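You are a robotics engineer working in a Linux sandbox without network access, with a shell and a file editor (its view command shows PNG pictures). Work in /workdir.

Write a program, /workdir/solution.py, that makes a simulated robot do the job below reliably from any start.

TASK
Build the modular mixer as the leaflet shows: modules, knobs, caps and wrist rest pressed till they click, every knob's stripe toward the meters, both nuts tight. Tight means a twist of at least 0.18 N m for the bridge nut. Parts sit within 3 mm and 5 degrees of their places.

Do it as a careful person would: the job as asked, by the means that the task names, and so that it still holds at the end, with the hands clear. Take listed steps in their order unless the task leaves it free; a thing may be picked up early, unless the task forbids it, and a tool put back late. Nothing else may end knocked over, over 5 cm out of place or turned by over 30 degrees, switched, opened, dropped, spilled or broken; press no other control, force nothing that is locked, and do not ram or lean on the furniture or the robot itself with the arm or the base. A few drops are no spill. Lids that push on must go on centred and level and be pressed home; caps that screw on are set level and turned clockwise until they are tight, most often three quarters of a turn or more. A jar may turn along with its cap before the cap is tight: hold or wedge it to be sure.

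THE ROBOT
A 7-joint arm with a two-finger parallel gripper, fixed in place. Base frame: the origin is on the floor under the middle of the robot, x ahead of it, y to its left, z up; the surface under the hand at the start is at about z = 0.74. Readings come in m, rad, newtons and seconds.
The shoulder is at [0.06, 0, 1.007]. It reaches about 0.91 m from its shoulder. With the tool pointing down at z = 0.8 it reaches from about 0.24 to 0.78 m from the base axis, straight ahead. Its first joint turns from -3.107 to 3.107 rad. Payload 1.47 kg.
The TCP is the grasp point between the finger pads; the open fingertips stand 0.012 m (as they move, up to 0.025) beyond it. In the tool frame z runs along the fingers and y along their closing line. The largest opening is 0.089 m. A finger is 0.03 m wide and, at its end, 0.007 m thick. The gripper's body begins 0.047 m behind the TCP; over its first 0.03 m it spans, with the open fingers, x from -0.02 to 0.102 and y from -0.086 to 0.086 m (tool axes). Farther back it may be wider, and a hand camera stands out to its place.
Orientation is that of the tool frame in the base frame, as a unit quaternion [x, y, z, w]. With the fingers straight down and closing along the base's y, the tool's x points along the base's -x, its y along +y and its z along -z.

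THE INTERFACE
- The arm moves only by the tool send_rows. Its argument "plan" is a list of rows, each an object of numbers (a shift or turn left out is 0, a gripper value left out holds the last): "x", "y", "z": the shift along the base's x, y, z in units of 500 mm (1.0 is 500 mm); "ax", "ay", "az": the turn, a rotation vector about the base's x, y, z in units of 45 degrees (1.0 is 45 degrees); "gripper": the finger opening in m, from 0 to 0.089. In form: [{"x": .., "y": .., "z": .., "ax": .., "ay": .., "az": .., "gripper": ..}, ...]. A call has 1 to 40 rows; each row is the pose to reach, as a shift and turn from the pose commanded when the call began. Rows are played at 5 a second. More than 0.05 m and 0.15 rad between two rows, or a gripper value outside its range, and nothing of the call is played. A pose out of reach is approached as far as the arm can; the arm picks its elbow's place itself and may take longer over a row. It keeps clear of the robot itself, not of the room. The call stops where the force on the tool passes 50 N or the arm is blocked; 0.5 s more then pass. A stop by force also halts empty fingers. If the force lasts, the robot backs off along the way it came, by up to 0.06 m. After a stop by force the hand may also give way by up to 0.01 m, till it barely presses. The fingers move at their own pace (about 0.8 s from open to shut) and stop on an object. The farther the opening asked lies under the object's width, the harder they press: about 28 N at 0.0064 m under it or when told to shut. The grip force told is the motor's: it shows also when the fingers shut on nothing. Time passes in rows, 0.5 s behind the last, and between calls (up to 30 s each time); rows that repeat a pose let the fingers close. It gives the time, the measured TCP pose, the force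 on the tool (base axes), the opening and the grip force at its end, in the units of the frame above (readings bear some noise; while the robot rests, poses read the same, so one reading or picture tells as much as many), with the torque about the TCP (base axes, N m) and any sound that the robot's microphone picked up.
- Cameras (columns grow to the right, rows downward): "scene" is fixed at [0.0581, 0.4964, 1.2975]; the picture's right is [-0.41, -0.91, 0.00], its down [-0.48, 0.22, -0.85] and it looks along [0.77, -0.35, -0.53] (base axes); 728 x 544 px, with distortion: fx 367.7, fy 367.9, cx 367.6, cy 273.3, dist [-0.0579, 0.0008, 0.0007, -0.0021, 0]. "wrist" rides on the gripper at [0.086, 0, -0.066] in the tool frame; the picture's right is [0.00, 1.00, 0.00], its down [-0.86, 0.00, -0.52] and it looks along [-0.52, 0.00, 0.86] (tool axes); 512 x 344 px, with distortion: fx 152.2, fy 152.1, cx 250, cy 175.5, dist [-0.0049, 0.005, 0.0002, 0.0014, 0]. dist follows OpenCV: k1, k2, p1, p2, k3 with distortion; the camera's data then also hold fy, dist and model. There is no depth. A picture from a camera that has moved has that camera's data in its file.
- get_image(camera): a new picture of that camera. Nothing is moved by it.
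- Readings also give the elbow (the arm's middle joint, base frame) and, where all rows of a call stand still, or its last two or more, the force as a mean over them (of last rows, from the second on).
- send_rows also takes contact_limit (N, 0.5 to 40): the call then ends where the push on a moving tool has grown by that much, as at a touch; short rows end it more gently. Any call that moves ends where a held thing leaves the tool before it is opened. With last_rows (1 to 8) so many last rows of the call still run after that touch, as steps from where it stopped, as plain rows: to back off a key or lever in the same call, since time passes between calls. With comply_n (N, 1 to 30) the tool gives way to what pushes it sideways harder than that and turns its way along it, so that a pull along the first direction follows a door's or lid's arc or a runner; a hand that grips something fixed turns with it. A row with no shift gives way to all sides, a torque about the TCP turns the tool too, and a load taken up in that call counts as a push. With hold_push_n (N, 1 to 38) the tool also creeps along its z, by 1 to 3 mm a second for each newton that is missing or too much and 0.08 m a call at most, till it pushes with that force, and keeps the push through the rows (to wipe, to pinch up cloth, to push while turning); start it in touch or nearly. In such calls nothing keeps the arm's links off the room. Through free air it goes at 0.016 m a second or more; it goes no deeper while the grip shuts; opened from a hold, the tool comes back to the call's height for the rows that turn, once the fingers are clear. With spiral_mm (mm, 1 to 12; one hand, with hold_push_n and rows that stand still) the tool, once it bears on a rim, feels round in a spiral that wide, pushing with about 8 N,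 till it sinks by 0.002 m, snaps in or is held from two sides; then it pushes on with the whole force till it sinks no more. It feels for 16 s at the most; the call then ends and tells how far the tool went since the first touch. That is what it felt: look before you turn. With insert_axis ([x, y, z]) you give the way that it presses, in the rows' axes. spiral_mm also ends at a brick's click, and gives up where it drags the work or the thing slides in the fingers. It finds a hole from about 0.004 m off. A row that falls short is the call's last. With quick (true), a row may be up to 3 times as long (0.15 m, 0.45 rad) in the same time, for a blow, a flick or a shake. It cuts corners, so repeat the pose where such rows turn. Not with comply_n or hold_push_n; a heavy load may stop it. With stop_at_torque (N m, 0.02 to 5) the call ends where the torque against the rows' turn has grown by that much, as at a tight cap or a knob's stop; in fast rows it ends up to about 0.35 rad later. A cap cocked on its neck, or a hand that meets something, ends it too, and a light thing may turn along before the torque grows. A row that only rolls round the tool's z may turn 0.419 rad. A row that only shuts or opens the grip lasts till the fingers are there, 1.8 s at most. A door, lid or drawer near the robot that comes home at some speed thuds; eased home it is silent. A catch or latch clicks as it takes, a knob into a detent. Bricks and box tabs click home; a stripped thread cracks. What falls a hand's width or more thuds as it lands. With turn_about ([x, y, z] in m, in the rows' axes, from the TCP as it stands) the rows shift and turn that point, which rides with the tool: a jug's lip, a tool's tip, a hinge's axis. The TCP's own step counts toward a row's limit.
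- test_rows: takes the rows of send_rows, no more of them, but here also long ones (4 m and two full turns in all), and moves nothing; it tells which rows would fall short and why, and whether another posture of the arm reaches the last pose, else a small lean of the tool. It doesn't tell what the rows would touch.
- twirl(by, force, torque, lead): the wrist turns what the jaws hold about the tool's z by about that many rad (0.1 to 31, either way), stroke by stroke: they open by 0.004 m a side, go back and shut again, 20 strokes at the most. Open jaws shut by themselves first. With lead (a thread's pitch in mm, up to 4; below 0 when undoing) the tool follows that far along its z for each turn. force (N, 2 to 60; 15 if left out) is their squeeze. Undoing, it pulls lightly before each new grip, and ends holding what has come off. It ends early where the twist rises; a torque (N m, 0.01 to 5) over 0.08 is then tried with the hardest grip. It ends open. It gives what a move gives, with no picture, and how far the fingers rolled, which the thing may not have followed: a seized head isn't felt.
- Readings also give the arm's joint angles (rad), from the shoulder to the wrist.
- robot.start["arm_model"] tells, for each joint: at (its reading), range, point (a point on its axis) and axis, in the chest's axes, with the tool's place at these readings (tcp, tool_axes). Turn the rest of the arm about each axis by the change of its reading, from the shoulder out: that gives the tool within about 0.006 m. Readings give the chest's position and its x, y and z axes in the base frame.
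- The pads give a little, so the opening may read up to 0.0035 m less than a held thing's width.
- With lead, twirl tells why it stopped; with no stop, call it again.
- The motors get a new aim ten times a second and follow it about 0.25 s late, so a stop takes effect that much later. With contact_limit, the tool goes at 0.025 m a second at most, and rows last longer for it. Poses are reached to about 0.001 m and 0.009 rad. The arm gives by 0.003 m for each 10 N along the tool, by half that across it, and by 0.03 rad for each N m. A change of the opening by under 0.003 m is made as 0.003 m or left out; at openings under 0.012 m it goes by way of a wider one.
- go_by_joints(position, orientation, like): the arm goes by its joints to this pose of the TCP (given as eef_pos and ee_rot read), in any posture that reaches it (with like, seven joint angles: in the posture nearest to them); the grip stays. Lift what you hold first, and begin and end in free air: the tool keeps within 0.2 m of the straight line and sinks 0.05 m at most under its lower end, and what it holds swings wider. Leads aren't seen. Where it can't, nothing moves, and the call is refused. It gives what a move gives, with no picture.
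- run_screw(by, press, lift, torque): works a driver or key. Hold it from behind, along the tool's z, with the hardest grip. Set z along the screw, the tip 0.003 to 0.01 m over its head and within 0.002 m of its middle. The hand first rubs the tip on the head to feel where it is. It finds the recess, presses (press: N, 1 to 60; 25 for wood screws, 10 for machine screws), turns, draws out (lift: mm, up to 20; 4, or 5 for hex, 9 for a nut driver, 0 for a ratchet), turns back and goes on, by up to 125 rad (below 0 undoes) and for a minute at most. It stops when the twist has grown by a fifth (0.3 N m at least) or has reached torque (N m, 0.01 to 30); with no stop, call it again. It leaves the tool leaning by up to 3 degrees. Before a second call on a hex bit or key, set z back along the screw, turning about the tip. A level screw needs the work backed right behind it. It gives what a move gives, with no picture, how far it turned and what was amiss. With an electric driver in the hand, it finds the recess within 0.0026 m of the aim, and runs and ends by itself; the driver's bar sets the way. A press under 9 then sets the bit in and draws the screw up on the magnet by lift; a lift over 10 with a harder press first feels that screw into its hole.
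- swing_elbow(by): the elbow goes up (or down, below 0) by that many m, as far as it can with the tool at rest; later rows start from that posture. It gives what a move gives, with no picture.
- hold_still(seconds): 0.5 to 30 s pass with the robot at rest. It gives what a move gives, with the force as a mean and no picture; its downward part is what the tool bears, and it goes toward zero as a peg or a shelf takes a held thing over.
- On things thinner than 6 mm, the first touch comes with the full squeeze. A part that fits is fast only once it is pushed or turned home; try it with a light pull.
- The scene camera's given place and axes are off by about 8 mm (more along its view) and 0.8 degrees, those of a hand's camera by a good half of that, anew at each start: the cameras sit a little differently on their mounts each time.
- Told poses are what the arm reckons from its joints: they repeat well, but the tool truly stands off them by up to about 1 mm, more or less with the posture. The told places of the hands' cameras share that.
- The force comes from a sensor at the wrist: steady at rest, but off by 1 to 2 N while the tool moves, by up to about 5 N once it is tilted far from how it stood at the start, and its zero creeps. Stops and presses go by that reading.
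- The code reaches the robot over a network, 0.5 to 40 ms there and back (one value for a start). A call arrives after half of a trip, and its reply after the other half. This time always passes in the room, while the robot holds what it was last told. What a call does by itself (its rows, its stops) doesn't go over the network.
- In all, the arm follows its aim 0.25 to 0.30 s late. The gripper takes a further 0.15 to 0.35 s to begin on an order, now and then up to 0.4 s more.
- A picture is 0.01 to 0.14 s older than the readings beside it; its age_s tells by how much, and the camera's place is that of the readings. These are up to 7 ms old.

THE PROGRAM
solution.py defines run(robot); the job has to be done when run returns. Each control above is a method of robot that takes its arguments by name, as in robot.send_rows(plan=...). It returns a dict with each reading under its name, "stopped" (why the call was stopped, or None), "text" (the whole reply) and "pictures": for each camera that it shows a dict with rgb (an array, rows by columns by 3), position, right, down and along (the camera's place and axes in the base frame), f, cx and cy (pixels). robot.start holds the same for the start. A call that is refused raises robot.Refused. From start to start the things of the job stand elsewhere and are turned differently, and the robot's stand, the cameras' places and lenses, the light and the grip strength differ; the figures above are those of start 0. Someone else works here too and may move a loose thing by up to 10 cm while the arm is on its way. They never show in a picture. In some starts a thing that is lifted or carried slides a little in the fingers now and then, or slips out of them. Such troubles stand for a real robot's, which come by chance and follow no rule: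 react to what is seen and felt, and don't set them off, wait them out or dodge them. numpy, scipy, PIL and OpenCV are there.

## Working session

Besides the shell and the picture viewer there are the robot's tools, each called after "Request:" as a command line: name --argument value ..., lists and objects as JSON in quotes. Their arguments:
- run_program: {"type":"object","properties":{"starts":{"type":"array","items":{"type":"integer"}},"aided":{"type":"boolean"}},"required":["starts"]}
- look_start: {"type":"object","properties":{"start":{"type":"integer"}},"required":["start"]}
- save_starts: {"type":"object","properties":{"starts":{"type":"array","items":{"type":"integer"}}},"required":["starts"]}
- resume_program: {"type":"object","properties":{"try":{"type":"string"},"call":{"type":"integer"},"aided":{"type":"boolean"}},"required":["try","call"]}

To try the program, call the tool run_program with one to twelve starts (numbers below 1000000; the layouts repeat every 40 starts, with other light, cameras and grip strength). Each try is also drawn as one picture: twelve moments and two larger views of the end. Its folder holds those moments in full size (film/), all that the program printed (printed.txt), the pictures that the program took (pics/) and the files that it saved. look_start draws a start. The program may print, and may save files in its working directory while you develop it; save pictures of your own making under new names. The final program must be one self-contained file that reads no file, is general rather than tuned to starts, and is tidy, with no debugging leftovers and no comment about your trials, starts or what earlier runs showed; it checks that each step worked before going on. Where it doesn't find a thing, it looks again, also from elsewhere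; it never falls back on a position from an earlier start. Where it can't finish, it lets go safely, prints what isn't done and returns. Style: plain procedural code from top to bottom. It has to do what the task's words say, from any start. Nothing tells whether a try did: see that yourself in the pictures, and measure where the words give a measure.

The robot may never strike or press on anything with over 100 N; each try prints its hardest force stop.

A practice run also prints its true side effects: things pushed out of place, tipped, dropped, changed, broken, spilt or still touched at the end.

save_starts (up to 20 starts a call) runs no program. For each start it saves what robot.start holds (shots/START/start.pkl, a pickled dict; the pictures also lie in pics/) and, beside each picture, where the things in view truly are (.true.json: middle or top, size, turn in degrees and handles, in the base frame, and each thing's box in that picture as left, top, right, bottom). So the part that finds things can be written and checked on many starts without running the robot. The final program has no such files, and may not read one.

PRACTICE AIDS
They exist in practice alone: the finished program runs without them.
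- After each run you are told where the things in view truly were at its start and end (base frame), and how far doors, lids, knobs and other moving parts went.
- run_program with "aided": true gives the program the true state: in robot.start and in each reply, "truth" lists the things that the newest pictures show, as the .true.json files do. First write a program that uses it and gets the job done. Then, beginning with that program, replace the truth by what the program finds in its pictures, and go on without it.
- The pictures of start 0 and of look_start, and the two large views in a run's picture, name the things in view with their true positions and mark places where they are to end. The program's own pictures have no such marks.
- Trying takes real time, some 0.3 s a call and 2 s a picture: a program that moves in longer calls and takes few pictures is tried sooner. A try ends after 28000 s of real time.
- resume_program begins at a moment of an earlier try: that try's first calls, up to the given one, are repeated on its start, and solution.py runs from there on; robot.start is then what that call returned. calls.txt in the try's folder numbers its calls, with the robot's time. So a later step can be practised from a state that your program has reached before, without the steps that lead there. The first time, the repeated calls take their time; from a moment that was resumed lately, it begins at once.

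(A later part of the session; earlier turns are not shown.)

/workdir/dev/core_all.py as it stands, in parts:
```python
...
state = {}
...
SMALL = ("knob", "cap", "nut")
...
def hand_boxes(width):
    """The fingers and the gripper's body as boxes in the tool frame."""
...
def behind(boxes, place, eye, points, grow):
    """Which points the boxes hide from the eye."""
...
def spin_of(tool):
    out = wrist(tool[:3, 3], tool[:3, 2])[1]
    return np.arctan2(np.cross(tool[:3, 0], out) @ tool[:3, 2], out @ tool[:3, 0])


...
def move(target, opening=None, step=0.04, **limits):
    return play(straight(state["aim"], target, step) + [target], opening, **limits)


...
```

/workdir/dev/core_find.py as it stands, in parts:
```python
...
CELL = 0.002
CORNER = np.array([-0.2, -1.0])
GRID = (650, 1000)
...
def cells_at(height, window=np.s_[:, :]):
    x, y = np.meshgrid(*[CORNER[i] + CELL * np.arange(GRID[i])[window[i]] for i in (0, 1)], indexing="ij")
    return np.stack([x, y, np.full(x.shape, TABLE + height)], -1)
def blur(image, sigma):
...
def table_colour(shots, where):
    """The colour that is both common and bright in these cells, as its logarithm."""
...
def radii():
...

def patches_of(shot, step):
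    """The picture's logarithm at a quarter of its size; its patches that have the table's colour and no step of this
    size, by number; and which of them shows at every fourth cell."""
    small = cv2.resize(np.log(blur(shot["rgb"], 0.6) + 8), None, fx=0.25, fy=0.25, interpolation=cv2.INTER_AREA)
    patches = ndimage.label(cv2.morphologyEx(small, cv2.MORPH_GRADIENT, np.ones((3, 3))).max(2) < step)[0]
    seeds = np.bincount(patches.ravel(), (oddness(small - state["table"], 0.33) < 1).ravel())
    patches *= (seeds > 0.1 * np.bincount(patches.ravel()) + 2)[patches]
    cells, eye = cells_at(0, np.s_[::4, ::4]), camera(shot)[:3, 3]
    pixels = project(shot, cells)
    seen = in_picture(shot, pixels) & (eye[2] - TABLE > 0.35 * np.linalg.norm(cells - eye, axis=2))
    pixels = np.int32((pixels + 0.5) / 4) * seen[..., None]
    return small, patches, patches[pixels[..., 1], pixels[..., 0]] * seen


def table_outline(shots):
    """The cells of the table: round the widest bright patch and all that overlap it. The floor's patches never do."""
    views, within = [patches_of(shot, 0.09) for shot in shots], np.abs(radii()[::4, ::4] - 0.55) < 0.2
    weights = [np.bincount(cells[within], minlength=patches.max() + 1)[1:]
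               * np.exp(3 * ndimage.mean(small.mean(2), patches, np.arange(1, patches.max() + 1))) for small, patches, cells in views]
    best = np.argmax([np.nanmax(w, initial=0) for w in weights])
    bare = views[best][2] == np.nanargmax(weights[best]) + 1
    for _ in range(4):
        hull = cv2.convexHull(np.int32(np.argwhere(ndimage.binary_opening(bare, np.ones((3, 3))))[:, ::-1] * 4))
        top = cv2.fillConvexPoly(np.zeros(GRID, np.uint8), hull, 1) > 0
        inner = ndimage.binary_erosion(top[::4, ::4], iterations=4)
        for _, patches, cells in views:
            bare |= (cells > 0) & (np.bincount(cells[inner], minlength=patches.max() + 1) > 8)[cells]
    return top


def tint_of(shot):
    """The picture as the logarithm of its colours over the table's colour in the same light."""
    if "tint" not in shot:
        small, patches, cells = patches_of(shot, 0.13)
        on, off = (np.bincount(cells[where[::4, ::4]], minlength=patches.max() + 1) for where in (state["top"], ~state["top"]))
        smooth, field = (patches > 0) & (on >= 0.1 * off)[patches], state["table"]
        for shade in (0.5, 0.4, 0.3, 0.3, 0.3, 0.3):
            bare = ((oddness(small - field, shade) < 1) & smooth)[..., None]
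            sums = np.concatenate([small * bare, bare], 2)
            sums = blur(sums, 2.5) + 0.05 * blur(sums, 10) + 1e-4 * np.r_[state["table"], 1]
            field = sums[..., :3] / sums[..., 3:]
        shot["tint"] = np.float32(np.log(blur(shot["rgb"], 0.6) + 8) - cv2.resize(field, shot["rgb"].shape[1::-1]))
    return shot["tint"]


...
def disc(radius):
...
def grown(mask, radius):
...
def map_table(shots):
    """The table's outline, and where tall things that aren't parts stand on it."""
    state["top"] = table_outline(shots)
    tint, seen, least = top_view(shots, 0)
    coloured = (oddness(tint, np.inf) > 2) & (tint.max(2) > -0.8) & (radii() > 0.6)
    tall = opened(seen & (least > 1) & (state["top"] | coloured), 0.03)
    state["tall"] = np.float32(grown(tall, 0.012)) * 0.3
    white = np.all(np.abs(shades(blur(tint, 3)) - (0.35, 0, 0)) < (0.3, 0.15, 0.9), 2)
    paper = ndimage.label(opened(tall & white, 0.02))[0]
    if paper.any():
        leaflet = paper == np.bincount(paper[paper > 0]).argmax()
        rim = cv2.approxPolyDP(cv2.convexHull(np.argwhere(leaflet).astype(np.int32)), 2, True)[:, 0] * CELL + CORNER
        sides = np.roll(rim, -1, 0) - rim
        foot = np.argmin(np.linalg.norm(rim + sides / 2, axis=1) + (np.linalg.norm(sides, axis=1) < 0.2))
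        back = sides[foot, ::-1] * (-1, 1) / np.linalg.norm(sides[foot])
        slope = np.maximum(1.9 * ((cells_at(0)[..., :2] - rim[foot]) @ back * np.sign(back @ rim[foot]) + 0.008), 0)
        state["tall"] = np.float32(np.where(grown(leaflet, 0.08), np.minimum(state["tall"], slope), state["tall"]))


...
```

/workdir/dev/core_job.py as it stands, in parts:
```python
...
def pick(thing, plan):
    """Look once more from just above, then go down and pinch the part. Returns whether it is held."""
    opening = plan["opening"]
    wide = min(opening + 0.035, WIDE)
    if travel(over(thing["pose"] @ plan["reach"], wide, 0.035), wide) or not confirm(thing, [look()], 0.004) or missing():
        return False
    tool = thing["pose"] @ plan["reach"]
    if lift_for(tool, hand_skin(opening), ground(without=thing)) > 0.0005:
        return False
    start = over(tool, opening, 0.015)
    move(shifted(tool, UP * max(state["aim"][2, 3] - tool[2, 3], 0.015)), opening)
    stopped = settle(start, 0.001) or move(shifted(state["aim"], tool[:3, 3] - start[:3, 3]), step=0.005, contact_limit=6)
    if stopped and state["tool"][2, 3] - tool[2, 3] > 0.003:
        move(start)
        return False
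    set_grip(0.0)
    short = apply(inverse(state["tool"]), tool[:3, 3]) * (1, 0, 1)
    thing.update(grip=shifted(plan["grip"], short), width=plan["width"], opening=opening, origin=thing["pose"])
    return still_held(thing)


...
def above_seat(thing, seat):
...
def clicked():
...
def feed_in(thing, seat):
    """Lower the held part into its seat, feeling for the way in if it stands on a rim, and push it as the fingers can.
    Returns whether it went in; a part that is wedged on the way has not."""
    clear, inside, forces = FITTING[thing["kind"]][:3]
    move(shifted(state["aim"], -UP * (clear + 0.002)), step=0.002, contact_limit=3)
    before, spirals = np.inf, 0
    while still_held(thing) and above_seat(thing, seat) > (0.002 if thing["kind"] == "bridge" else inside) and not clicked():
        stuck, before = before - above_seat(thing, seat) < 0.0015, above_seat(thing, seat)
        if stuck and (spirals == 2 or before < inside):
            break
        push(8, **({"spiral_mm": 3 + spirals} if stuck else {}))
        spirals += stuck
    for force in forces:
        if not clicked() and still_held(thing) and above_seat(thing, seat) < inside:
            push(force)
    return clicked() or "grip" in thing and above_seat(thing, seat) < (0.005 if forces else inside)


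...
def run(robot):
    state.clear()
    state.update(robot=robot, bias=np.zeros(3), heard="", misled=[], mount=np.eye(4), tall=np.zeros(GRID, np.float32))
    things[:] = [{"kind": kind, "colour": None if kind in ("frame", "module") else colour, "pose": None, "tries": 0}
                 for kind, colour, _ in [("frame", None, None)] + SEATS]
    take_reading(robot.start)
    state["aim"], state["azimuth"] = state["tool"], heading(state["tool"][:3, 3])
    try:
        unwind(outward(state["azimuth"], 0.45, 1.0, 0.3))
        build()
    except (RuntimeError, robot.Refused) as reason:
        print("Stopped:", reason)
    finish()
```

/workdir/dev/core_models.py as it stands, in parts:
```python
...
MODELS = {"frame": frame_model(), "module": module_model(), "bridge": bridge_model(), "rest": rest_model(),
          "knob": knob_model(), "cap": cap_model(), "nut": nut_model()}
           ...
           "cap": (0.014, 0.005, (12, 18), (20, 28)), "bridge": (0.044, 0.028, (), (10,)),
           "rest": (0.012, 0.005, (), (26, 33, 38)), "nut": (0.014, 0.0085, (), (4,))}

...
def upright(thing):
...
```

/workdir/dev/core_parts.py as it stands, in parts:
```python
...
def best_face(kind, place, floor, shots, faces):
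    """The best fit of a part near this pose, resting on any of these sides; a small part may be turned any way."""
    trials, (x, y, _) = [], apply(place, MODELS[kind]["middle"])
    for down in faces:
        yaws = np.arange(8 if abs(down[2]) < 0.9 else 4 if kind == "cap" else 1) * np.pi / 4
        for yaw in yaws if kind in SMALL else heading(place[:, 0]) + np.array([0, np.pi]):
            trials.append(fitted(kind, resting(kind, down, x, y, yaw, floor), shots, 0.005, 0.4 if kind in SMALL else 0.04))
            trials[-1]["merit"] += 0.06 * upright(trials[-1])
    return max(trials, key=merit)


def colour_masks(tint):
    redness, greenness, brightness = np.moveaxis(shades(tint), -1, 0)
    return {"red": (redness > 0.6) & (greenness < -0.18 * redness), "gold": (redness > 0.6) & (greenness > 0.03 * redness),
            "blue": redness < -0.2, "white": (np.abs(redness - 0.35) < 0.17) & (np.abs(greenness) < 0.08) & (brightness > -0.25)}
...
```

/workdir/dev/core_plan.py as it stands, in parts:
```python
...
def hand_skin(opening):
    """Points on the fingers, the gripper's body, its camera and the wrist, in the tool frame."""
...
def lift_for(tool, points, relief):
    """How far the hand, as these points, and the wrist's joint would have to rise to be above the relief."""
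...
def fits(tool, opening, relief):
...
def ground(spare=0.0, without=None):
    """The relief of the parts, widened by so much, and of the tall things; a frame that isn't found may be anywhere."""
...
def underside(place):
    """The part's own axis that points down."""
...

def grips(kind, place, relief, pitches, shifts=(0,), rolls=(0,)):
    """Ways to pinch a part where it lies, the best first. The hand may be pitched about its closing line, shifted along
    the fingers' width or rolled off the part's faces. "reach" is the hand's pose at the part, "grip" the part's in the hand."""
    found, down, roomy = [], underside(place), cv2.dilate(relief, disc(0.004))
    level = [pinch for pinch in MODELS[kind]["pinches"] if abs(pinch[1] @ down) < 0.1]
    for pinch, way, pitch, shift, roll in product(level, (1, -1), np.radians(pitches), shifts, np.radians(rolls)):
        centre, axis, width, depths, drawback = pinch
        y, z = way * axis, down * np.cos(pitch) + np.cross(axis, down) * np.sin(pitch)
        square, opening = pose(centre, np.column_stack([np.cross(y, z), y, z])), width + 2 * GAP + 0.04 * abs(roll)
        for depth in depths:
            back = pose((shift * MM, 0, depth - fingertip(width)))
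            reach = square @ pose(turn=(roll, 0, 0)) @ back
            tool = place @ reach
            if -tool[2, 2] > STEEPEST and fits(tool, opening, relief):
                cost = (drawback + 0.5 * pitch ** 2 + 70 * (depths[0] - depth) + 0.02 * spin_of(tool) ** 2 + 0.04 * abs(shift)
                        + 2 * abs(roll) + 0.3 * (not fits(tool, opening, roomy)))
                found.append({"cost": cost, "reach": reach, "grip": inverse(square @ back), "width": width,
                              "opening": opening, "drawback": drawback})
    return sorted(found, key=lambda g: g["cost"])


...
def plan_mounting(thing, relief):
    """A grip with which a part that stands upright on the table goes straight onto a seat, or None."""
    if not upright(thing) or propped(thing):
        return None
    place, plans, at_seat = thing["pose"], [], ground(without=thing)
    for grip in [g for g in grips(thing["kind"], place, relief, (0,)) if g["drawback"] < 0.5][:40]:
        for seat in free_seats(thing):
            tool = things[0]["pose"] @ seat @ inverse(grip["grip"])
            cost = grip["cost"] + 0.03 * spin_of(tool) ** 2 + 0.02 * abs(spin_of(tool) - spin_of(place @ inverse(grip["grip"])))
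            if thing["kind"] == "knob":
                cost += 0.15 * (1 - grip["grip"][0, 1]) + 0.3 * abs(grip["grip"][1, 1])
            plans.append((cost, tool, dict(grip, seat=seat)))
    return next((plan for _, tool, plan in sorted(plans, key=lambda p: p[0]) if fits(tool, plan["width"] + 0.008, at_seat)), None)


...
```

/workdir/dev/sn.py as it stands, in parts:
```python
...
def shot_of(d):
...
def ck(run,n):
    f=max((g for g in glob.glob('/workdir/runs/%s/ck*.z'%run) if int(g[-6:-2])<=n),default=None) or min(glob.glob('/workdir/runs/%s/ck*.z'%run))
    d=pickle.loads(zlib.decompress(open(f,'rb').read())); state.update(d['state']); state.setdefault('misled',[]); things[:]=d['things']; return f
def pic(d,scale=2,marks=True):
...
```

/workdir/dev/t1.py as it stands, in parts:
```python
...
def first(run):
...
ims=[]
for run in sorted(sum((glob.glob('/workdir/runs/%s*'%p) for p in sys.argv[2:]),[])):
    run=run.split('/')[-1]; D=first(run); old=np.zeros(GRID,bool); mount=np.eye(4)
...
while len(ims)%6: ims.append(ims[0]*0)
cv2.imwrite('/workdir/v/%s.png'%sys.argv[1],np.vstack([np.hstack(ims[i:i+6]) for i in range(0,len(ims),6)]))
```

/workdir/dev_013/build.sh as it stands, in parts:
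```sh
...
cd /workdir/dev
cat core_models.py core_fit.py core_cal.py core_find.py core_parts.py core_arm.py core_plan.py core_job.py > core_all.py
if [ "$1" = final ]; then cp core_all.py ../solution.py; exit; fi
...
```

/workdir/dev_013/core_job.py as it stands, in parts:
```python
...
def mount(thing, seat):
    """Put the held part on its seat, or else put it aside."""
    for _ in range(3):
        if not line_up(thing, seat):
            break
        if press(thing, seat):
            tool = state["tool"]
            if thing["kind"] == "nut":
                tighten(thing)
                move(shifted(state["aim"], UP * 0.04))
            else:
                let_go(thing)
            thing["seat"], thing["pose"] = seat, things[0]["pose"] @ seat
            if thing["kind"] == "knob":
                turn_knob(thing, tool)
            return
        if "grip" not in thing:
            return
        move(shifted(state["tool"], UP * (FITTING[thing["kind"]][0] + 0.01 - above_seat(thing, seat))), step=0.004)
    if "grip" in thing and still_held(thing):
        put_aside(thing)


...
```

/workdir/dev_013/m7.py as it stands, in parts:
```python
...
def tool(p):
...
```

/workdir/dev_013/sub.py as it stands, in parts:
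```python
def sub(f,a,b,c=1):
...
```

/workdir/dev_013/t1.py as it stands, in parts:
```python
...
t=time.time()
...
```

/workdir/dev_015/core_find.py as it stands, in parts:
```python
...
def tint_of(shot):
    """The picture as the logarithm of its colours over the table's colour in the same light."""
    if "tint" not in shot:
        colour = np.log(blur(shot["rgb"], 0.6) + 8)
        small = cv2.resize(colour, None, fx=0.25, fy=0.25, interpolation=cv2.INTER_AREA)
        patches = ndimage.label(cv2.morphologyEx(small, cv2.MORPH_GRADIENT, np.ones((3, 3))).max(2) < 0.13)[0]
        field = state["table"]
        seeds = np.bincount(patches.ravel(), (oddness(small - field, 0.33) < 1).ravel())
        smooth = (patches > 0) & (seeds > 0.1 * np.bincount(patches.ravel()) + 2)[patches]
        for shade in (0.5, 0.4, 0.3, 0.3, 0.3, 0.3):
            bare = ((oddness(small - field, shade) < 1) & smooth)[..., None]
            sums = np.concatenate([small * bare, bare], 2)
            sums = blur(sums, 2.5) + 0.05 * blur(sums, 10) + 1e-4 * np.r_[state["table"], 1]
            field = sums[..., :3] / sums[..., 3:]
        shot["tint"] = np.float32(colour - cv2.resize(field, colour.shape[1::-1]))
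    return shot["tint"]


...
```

View /workdir/v/t.png

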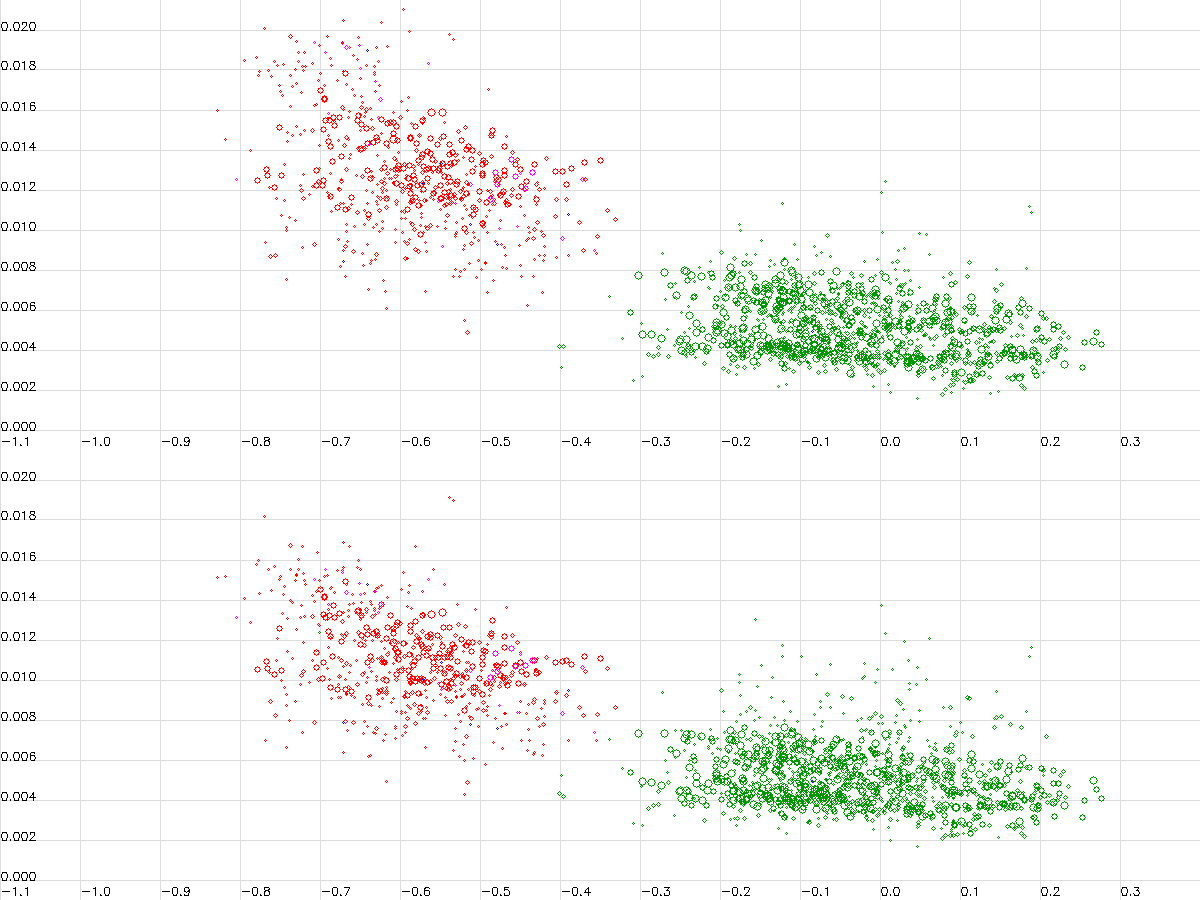

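```bash
cd /workdir; cat > /tmp/e4.py <<'E'
exec(open('/workdir/dev/sub.py').read())
s=open('/workdir/dev/core_find.py').read()
a=s.index('def table_outline(shots):'); b=s.index('def tint_of(')
s=s[:a]+'''def table_outline(shots):
    """The cells of the table: all round the patches that are bright and plain, as those of the floor are not."""
    votes = 0
    for shot in shots:
        small, patches, cells = patches_of(shot)
        level, cores = small.mean(2) - state["table"].mean(), patches * ndimage.binary_erosion(patches, np.ones((3, 3)))
        rough = np.abs(level - cv2.blur(level, (3, 3)))
        plain = [n for n in np.unique(cores)[1:] if np.sum(cores == n) > 15
                 and np.percentile(level[cores == n], 80) - 40 * np.percentile(rough[cores == n], 75) > -0.57]
        votes = votes + np.isin(cells, plain)
    hull = cv2.convexHull(np.int32(np.argwhere(ndimage.binary_opening(votes > 1, np.ones((2, 2))))[:, ::-1] * 4))
    return grown(cv2.fillConvexPoly(np.zeros(GRID, np.uint8), hull, 1), 0.006)


'''+s[b:]
open('/workdir/dev/core_find.py','w').write(s)
sub('core_find.py','''def patches_of(shot, step):
    """The picture's logarithm at a quarter of its size; its patches that have the table's colour and no step of this
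    size, by number; and which of them shows at every fourth cell."""''','''def patches_of(shot):
    """The picture's logarithm at a quarter of its size; its smooth patches of about the table's colour, by number;
    and which of them shows at every fourth cell."""''')
sub('core_find.py','.max(2) < step)','.max(2) < 0.13)')
sub('core_find.py','patches_of(shot, 0.13)','patches_of(shot)')
E
python3 /tmp/e4.py; sh dev/build.sh dev; export OMP_NUM_THREADS=1; (python3 dev/t1.py ta 014 015 & python3 dev/t1.py tb 018 019; wait) 2>&1 | tail -30; python3 -c "
import cv2,numpy as np; cv2.imwrite('/workdir/v/t.png',np.vstack([cv2.imread('/workdir/v/t%s.png'%k) for k in 'ab']))"
```

```text
014_start3 10 0.8686451747740216 0 0.3s
014_start71 10 0.8629262387225088 0 0.3s
015_start71 10 0.8590713444105129 0 0.3s
018_start140 10 0.8808242941652291 443 0.3s
018_start149 10 0.8442688773375777 0 0.3s
019_start140 10 0.953762289496739 557 0.3s
019_start162 10 0.8253445084327438 0 0.2s
019_start164 10 0.9615489860242624 1120 0.3s
```

View /workdir/v/t.png

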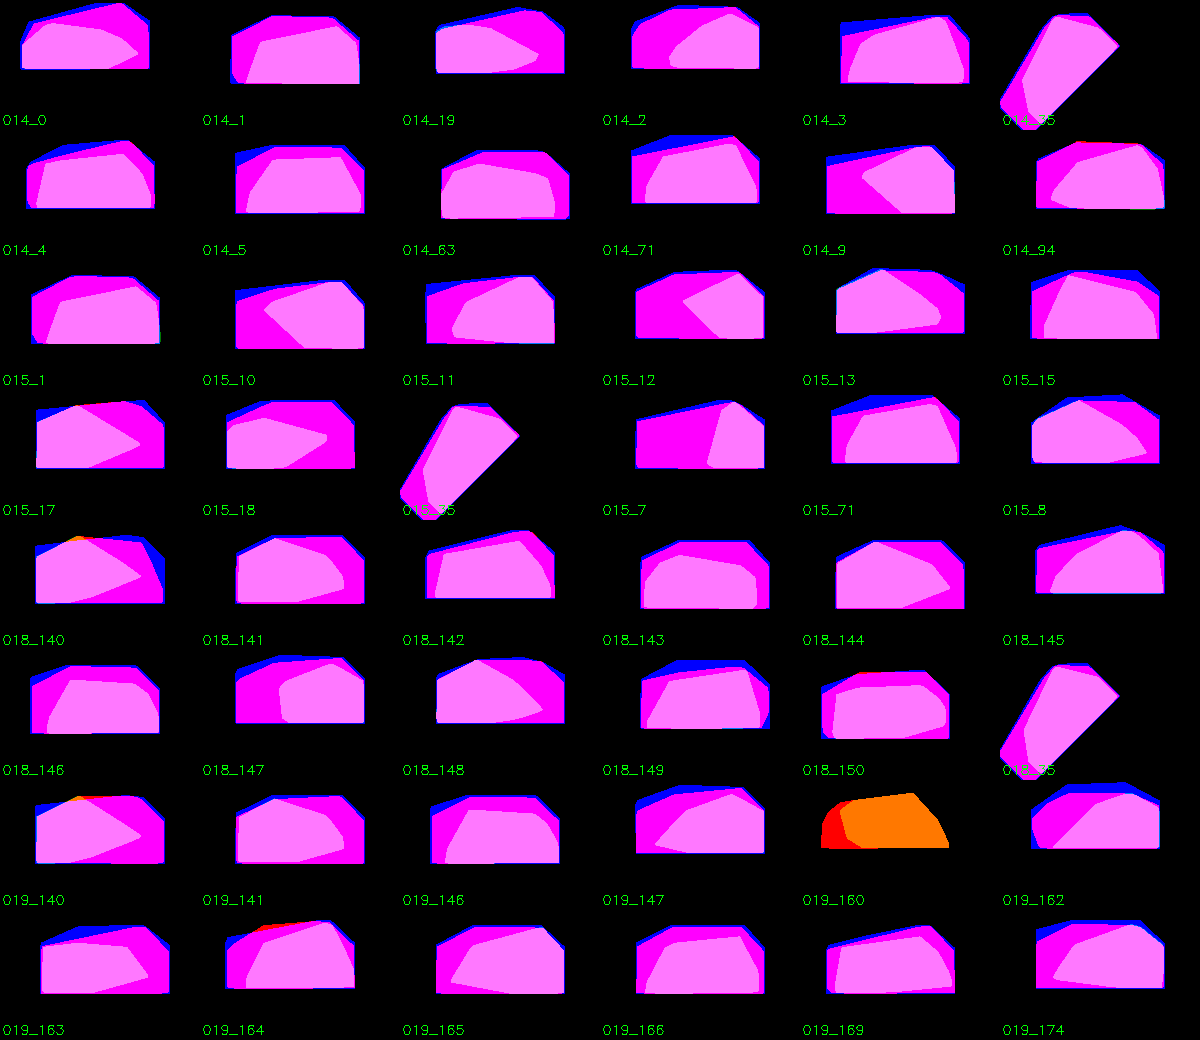

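```bash
cd /workdir; cat > /tmp/e5.py <<'E'
exec(open('/workdir/dev/sub.py').read())
sub('core_find.py','''    pixels = np.int32((pixels''','''    seen[seen] = ~behind(hand_boxes(shot["width"]), shot["tool"], eye, cells[seen], 0.003)
    pixels = np.int32((pixels''')
sub('core_find.py','    votes = 0\n','    bare = False\n')
sub('core_find.py','votes = votes + np.isin(cells, plain)','bare = bare | np.isin(cells, plain)')
sub('core_find.py','binary_opening(votes > 1, np.ones((2, 2)))','binary_opening(bare, np.ones((2, 2)))')
sub('core_find.py','return grown(cv2.fillConvexPoly(np.zeros(GRID, np.uint8), hull, 1), 0.006)','return cv2.fillConvexPoly(np.zeros(GRID, np.uint8), hull, 1) > 0')
E
python3 /tmp/e5.py; sh dev/build.sh dev; export OMP_NUM_THREADS=1; cat > dev/t2.py <<'E'
exec(open('/workdir/dev/t1.py').read().split('ims=[]')[0])
ims=[]
for run in sorted(sum((glob.glob('/workdir/runs/%s*'%p) for p in sys.argv[2:]),[])):
    run=run.split('/')[-1]
    try: f=ck(run,0)
    except ValueError: continue
    D=first(run); old=state['top']; tall=state['tall']; shots=[shot_of(d) for d in D]
    for t in things:
        if t['kind'] in SMALL: t['pose']=None
    state['table']=table_colour(shots[:2],np.abs(radii()-0.6)<0.2); state['table']=table_colour(shots,table_outline(shots)&(radii()<0.75))
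    map_table(shots); near=radii()<0.95
    im=np.uint8(np.dstack([old*90+(tall>0.02)*160,state['top']*90,(state['tall']>0.02)*255]))[::-5,::-5].copy(); cv2.putText(im,run[:3]+'_'+run[9:],(2,124),0,0.45,(0,255,0),1); ims.append(im)
    lost=(near&(tall>0.02)&~grown(state['tall']>0,0.02)).sum(); new=(near&(state['tall']>0.02)&~grown(tall>0,0.02)).sum()
    if lost>150 or new>150: print(run,'tall lost',lost,'new',new)
while len(ims)%6: ims.append(ims[0]*0)
cv2.imwrite('/workdir/v/%s.png'%sys.argv[1],np.vstack([np.hstack(ims[i:i+6]) for i in range(0,len(ims),6)]))
E
(python3 dev/t2.py ta 015 018_start14 & python3 dev/t2.py tb 018_start35 018_start150 019; wait) 2>&1 | tail -30; python3 -c "
import cv2,numpy as np; cv2.imwrite('/workdir/v/t.png',np.vstack([cv2.imread('/workdir/v/t%s.png'%k) for k in 'ab']))"
```

```text
019_start166 tall lost 238 new 0
019_start169 tall lost 865 new 0
015_start7 tall lost 3557 new 0
018_start140 tall lost 0 new 566
018_start143 tall lost 202 new 0
018_start144 tall lost 398 new 0
```

View /workdir/v/t.png

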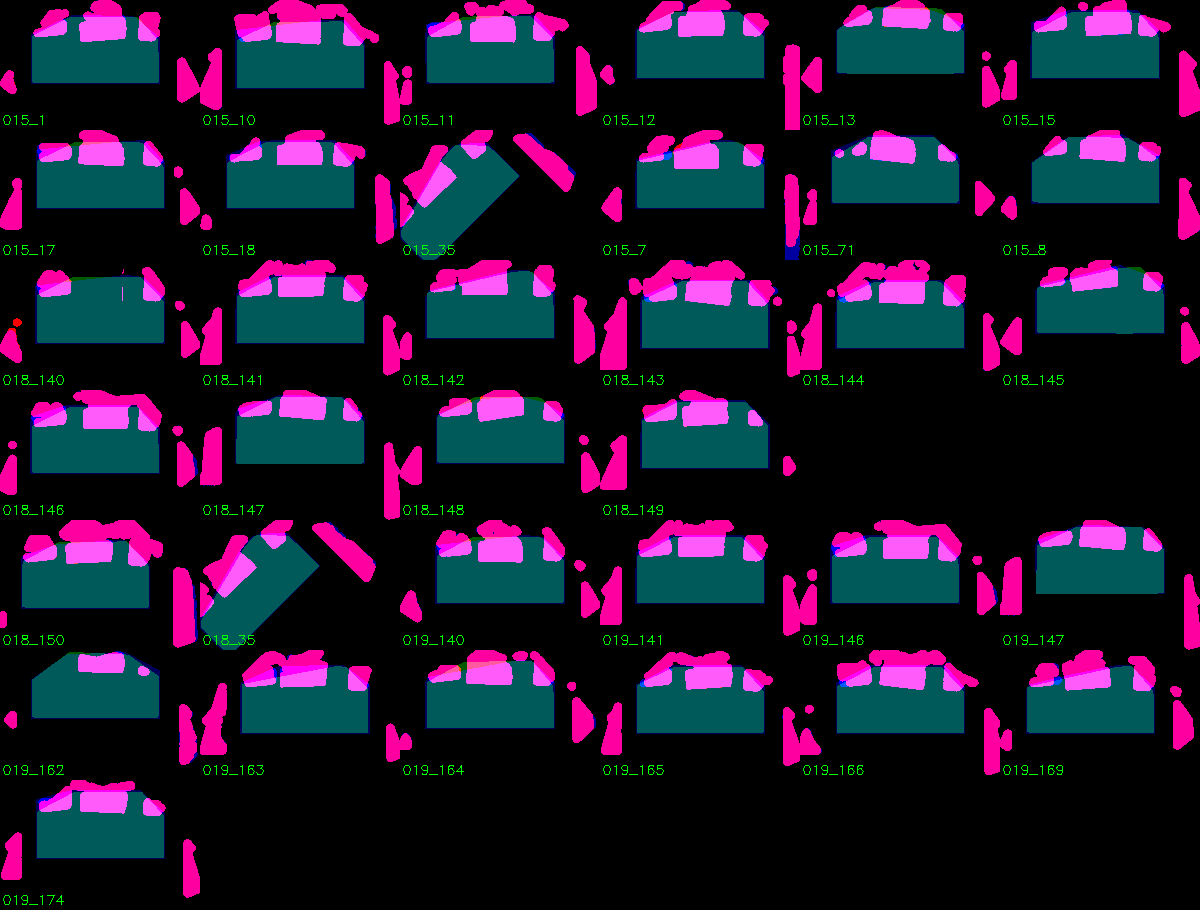

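```bash
cd /workdir; cat > /tmp/e6.py <<'E'
exec(open('/workdir/dev/sub.py').read())
s=open('/workdir/dev/core_find.py').read()
a=s.index('        rim = cv2.approxPolyDP'); b=s.index('        state["tall"] = np.float32(np.where(grown(leaflet')
s=s[:a]+'''        rim = cv2.boxPoints(cv2.minAreaRect(np.int32(np.argwhere(leaflet)))) * CELL + CORNER
        back = max((side / np.linalg.norm(side) for side in np.roll(rim, 1, 0) - rim), key=lambda way: way @ rim.mean(0))
        slope = np.maximum(1.9 * (cells_at(0)[..., :2] @ back - np.min(rim @ back) + 0.008), 0)
'''+s[b:]
open('/workdir/dev/core_find.py','w').write(s)
sub('core_parts.py','''            trials[-1]["merit"] += 0.06 * upright(trials[-1])
    return max(trials, key=merit)
''','''            trials[-1]["merit"] += 0.06 * upright(trials[-1])
    best = max(trials, key=merit)
    if kind == "nut" and upright(best):
        # A nut's hub shows only faintly, so one that lies upside down passes for upright unless the fits are far apart.
        return next((t for t in trials if t["pose"][2, 2] < -0.8 and t["merit"] > best["merit"] - 0.23), best)
    return best
''')
sub('core_plan.py','def grips(kind, place, relief, pitches, shifts=(0,), rolls=(0,)):','def grips(thing, relief, pitches, shifts=(0,), rolls=(0,)):')
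sub('core_plan.py','''    found, down, roomy = [], underside(place), cv2.dilate(relief, disc(0.004))
    level = [pinch for pinch in MODELS[kind]["pinches"] if abs(pinch[1] @ down) < 0.1]''','''    place, found, down, roomy = thing["pose"], [], underside(thing["pose"]), ground(0.006, thing)
    level = [pinch for pinch in MODELS[thing["kind"]]["pinches"] if abs(pinch[1] @ down) < 0.1]''')
sub('core_plan.py','''                cost = (drawback + 0.5 * pitch ** 2 + 70 * (depths[0] - depth) + 0.02 * spin_of(tool) ** 2 + 0.04 * abs(shift)
                        + 2 * abs(roll) + 0.3 * (not fits(tool, opening, roomy)))
''','''                balks = sum(np.linalg.norm((tool - t)[:3, 2:] * (0.03, 1)) < 0.006 and abs(tool[:, 1] @ t[:, 1]) > 0.97
                            for t in state["balked"])
                cost = (drawback + 0.5 * pitch ** 2 + 70 * (depths[0] - depth) + 0.02 * spin_of(tool) ** 2 + 0.04 * abs(shift)
                        + 2 * abs(roll) + 0.3 * (lift_for(tool, hand_skin(opening), roomy) > 0) + 0.7 * balks)
''')
sub('core_plan.py','''    place, plans, at_seat = thing["pose"], [], ground(without=thing)
    for grip in [g for g in grips(thing["kind"], place, relief, (0,))''','''    place, plans, at_seat = thing["pose"], [], ground(without=thing)
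    for grip in [g for g in grips(thing, relief, (0,))''')
sub('core_plan.py','grips(kind, place, relief,','grips(thing, relief,',0)
sub('core_job.py','''    if stopped and state["tool"][2, 3] - tool[2, 3] > 0.003:
        move(start)''','''    if stopped and state["tool"][2, 3] - tool[2, 3] > 0.003:
        state["balked"].append(tool)
        move(start)''')
sub('core_job.py','''    if lift_for(tool, hand_skin(opening), ground(without=thing)) > 0.0005:
        return False''','''    if lift_for(tool, hand_skin(opening), ground(without=thing)) > 0.0005:
        state["balked"].append(tool)
        return False''')
sub('core_job.py','misled=[], ','misled=[], balked=[], ')
sub('core_models.py','"rest": (0.012, 0.005, (),','"rest": (0.012, 0.0035, (),')
sub('core_job.py','''    return clicked() or "grip" in thing and above_seat(thing, seat) < (0.005 if forces else inside)
''','''    if thing["kind"] == "nut":
        return "grip" in thing and 0.003 < above_seat(thing, seat) < inside
    return clicked() or "grip" in thing and above_seat(thing, seat) < (0.005 if forces else inside)
''')
sub('core_job.py','a part that is wedged on the way has not.','a part that is wedged on the way has not, nor has a nut that meets no thread.')
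sub('sn.py',"state.setdefault('misled',[]);","state.setdefault('misled',[]); state.setdefault('balked',[]);")
E
python3 /tmp/e6.py; sh dev/build.sh dev; export OMP_NUM_THREADS=1; cat dev/p2.py; python3 dev/p2.py 019_start164:272; (python3 dev/t2.py ta 015_start35 018_start14 & python3 dev/t2.py tb 019; wait) 2>&1 | tail -30
```

```text
exec(open('/workdir/dev/sn.py').read())
# p2.py RUN:n ... : plan every loose part at that checkpoint
for a in sys.argv[1:]:
    run,n=a.split(':'); ck(run,int(n)); print(a,'missing',[t['kind'] for t in things if t['pose'] is None])
    for i,t in enumerate(things):
        if not i or t['pose'] is None or 'seat' in t: continue
        t0=time.time(); r=plan_next(t); m=middle(t)
        if not r: print('  ',i,t['kind'],desc(t['pose']),'r %.3f NONE %.1fs'%(np.hypot(*m[:2]),time.time()-t0)); continue
        T=t['pose']@inverse(r['grip'])
        if 'seat' not in r: print('  ',i,t['kind'],'r %.3f'%np.hypot(*m[:2]),'up' if upright(t) else 'lying','cost %.2f w%.0f tilt %.0f spin %.1f'%(r['cost'],r['width']*1e3,np.degrees(np.arccos(min(1,-T[2,2]))),spin_of(T)),'side',np.round(r['side'],1),'%.1fs'%(time.time()-t0))
019_start164:272 missing []
018_start140 tall lost 0 new 26889
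018_start143 tall lost 202 new 0
018_start144 tall lost 398 new 0
019_start166 tall lost 238 new 0
019_start169 tall lost 865 new 0
```

```bash
cd /workdir; wc -l dev/core_*.py; ls runs | tail -30
```

```text
  1824 dev/core_all.py
   126 dev/core_arm.py
    17 dev/core_cal.py
   152 dev/core_find.py
   238 dev/core_fit.py
   471 dev/core_job.py
   303 dev/core_models.py
   306 dev/core_parts.py
   211 dev/core_plan.py
  3648 total
015_start35
015_start7
015_start71
015_start8
016_start18
017_start18
018_start140
018_start141
018_start142
018_start143
018_start144
018_start145
018_start146
018_start147
018_start148
018_start149
018_start150
018_start35
019_start140
019_start141
019_start146
019_start147
019_start160
019_start162
019_start163
019_start164
019_start165
019_start166
019_start169
019_start174
```

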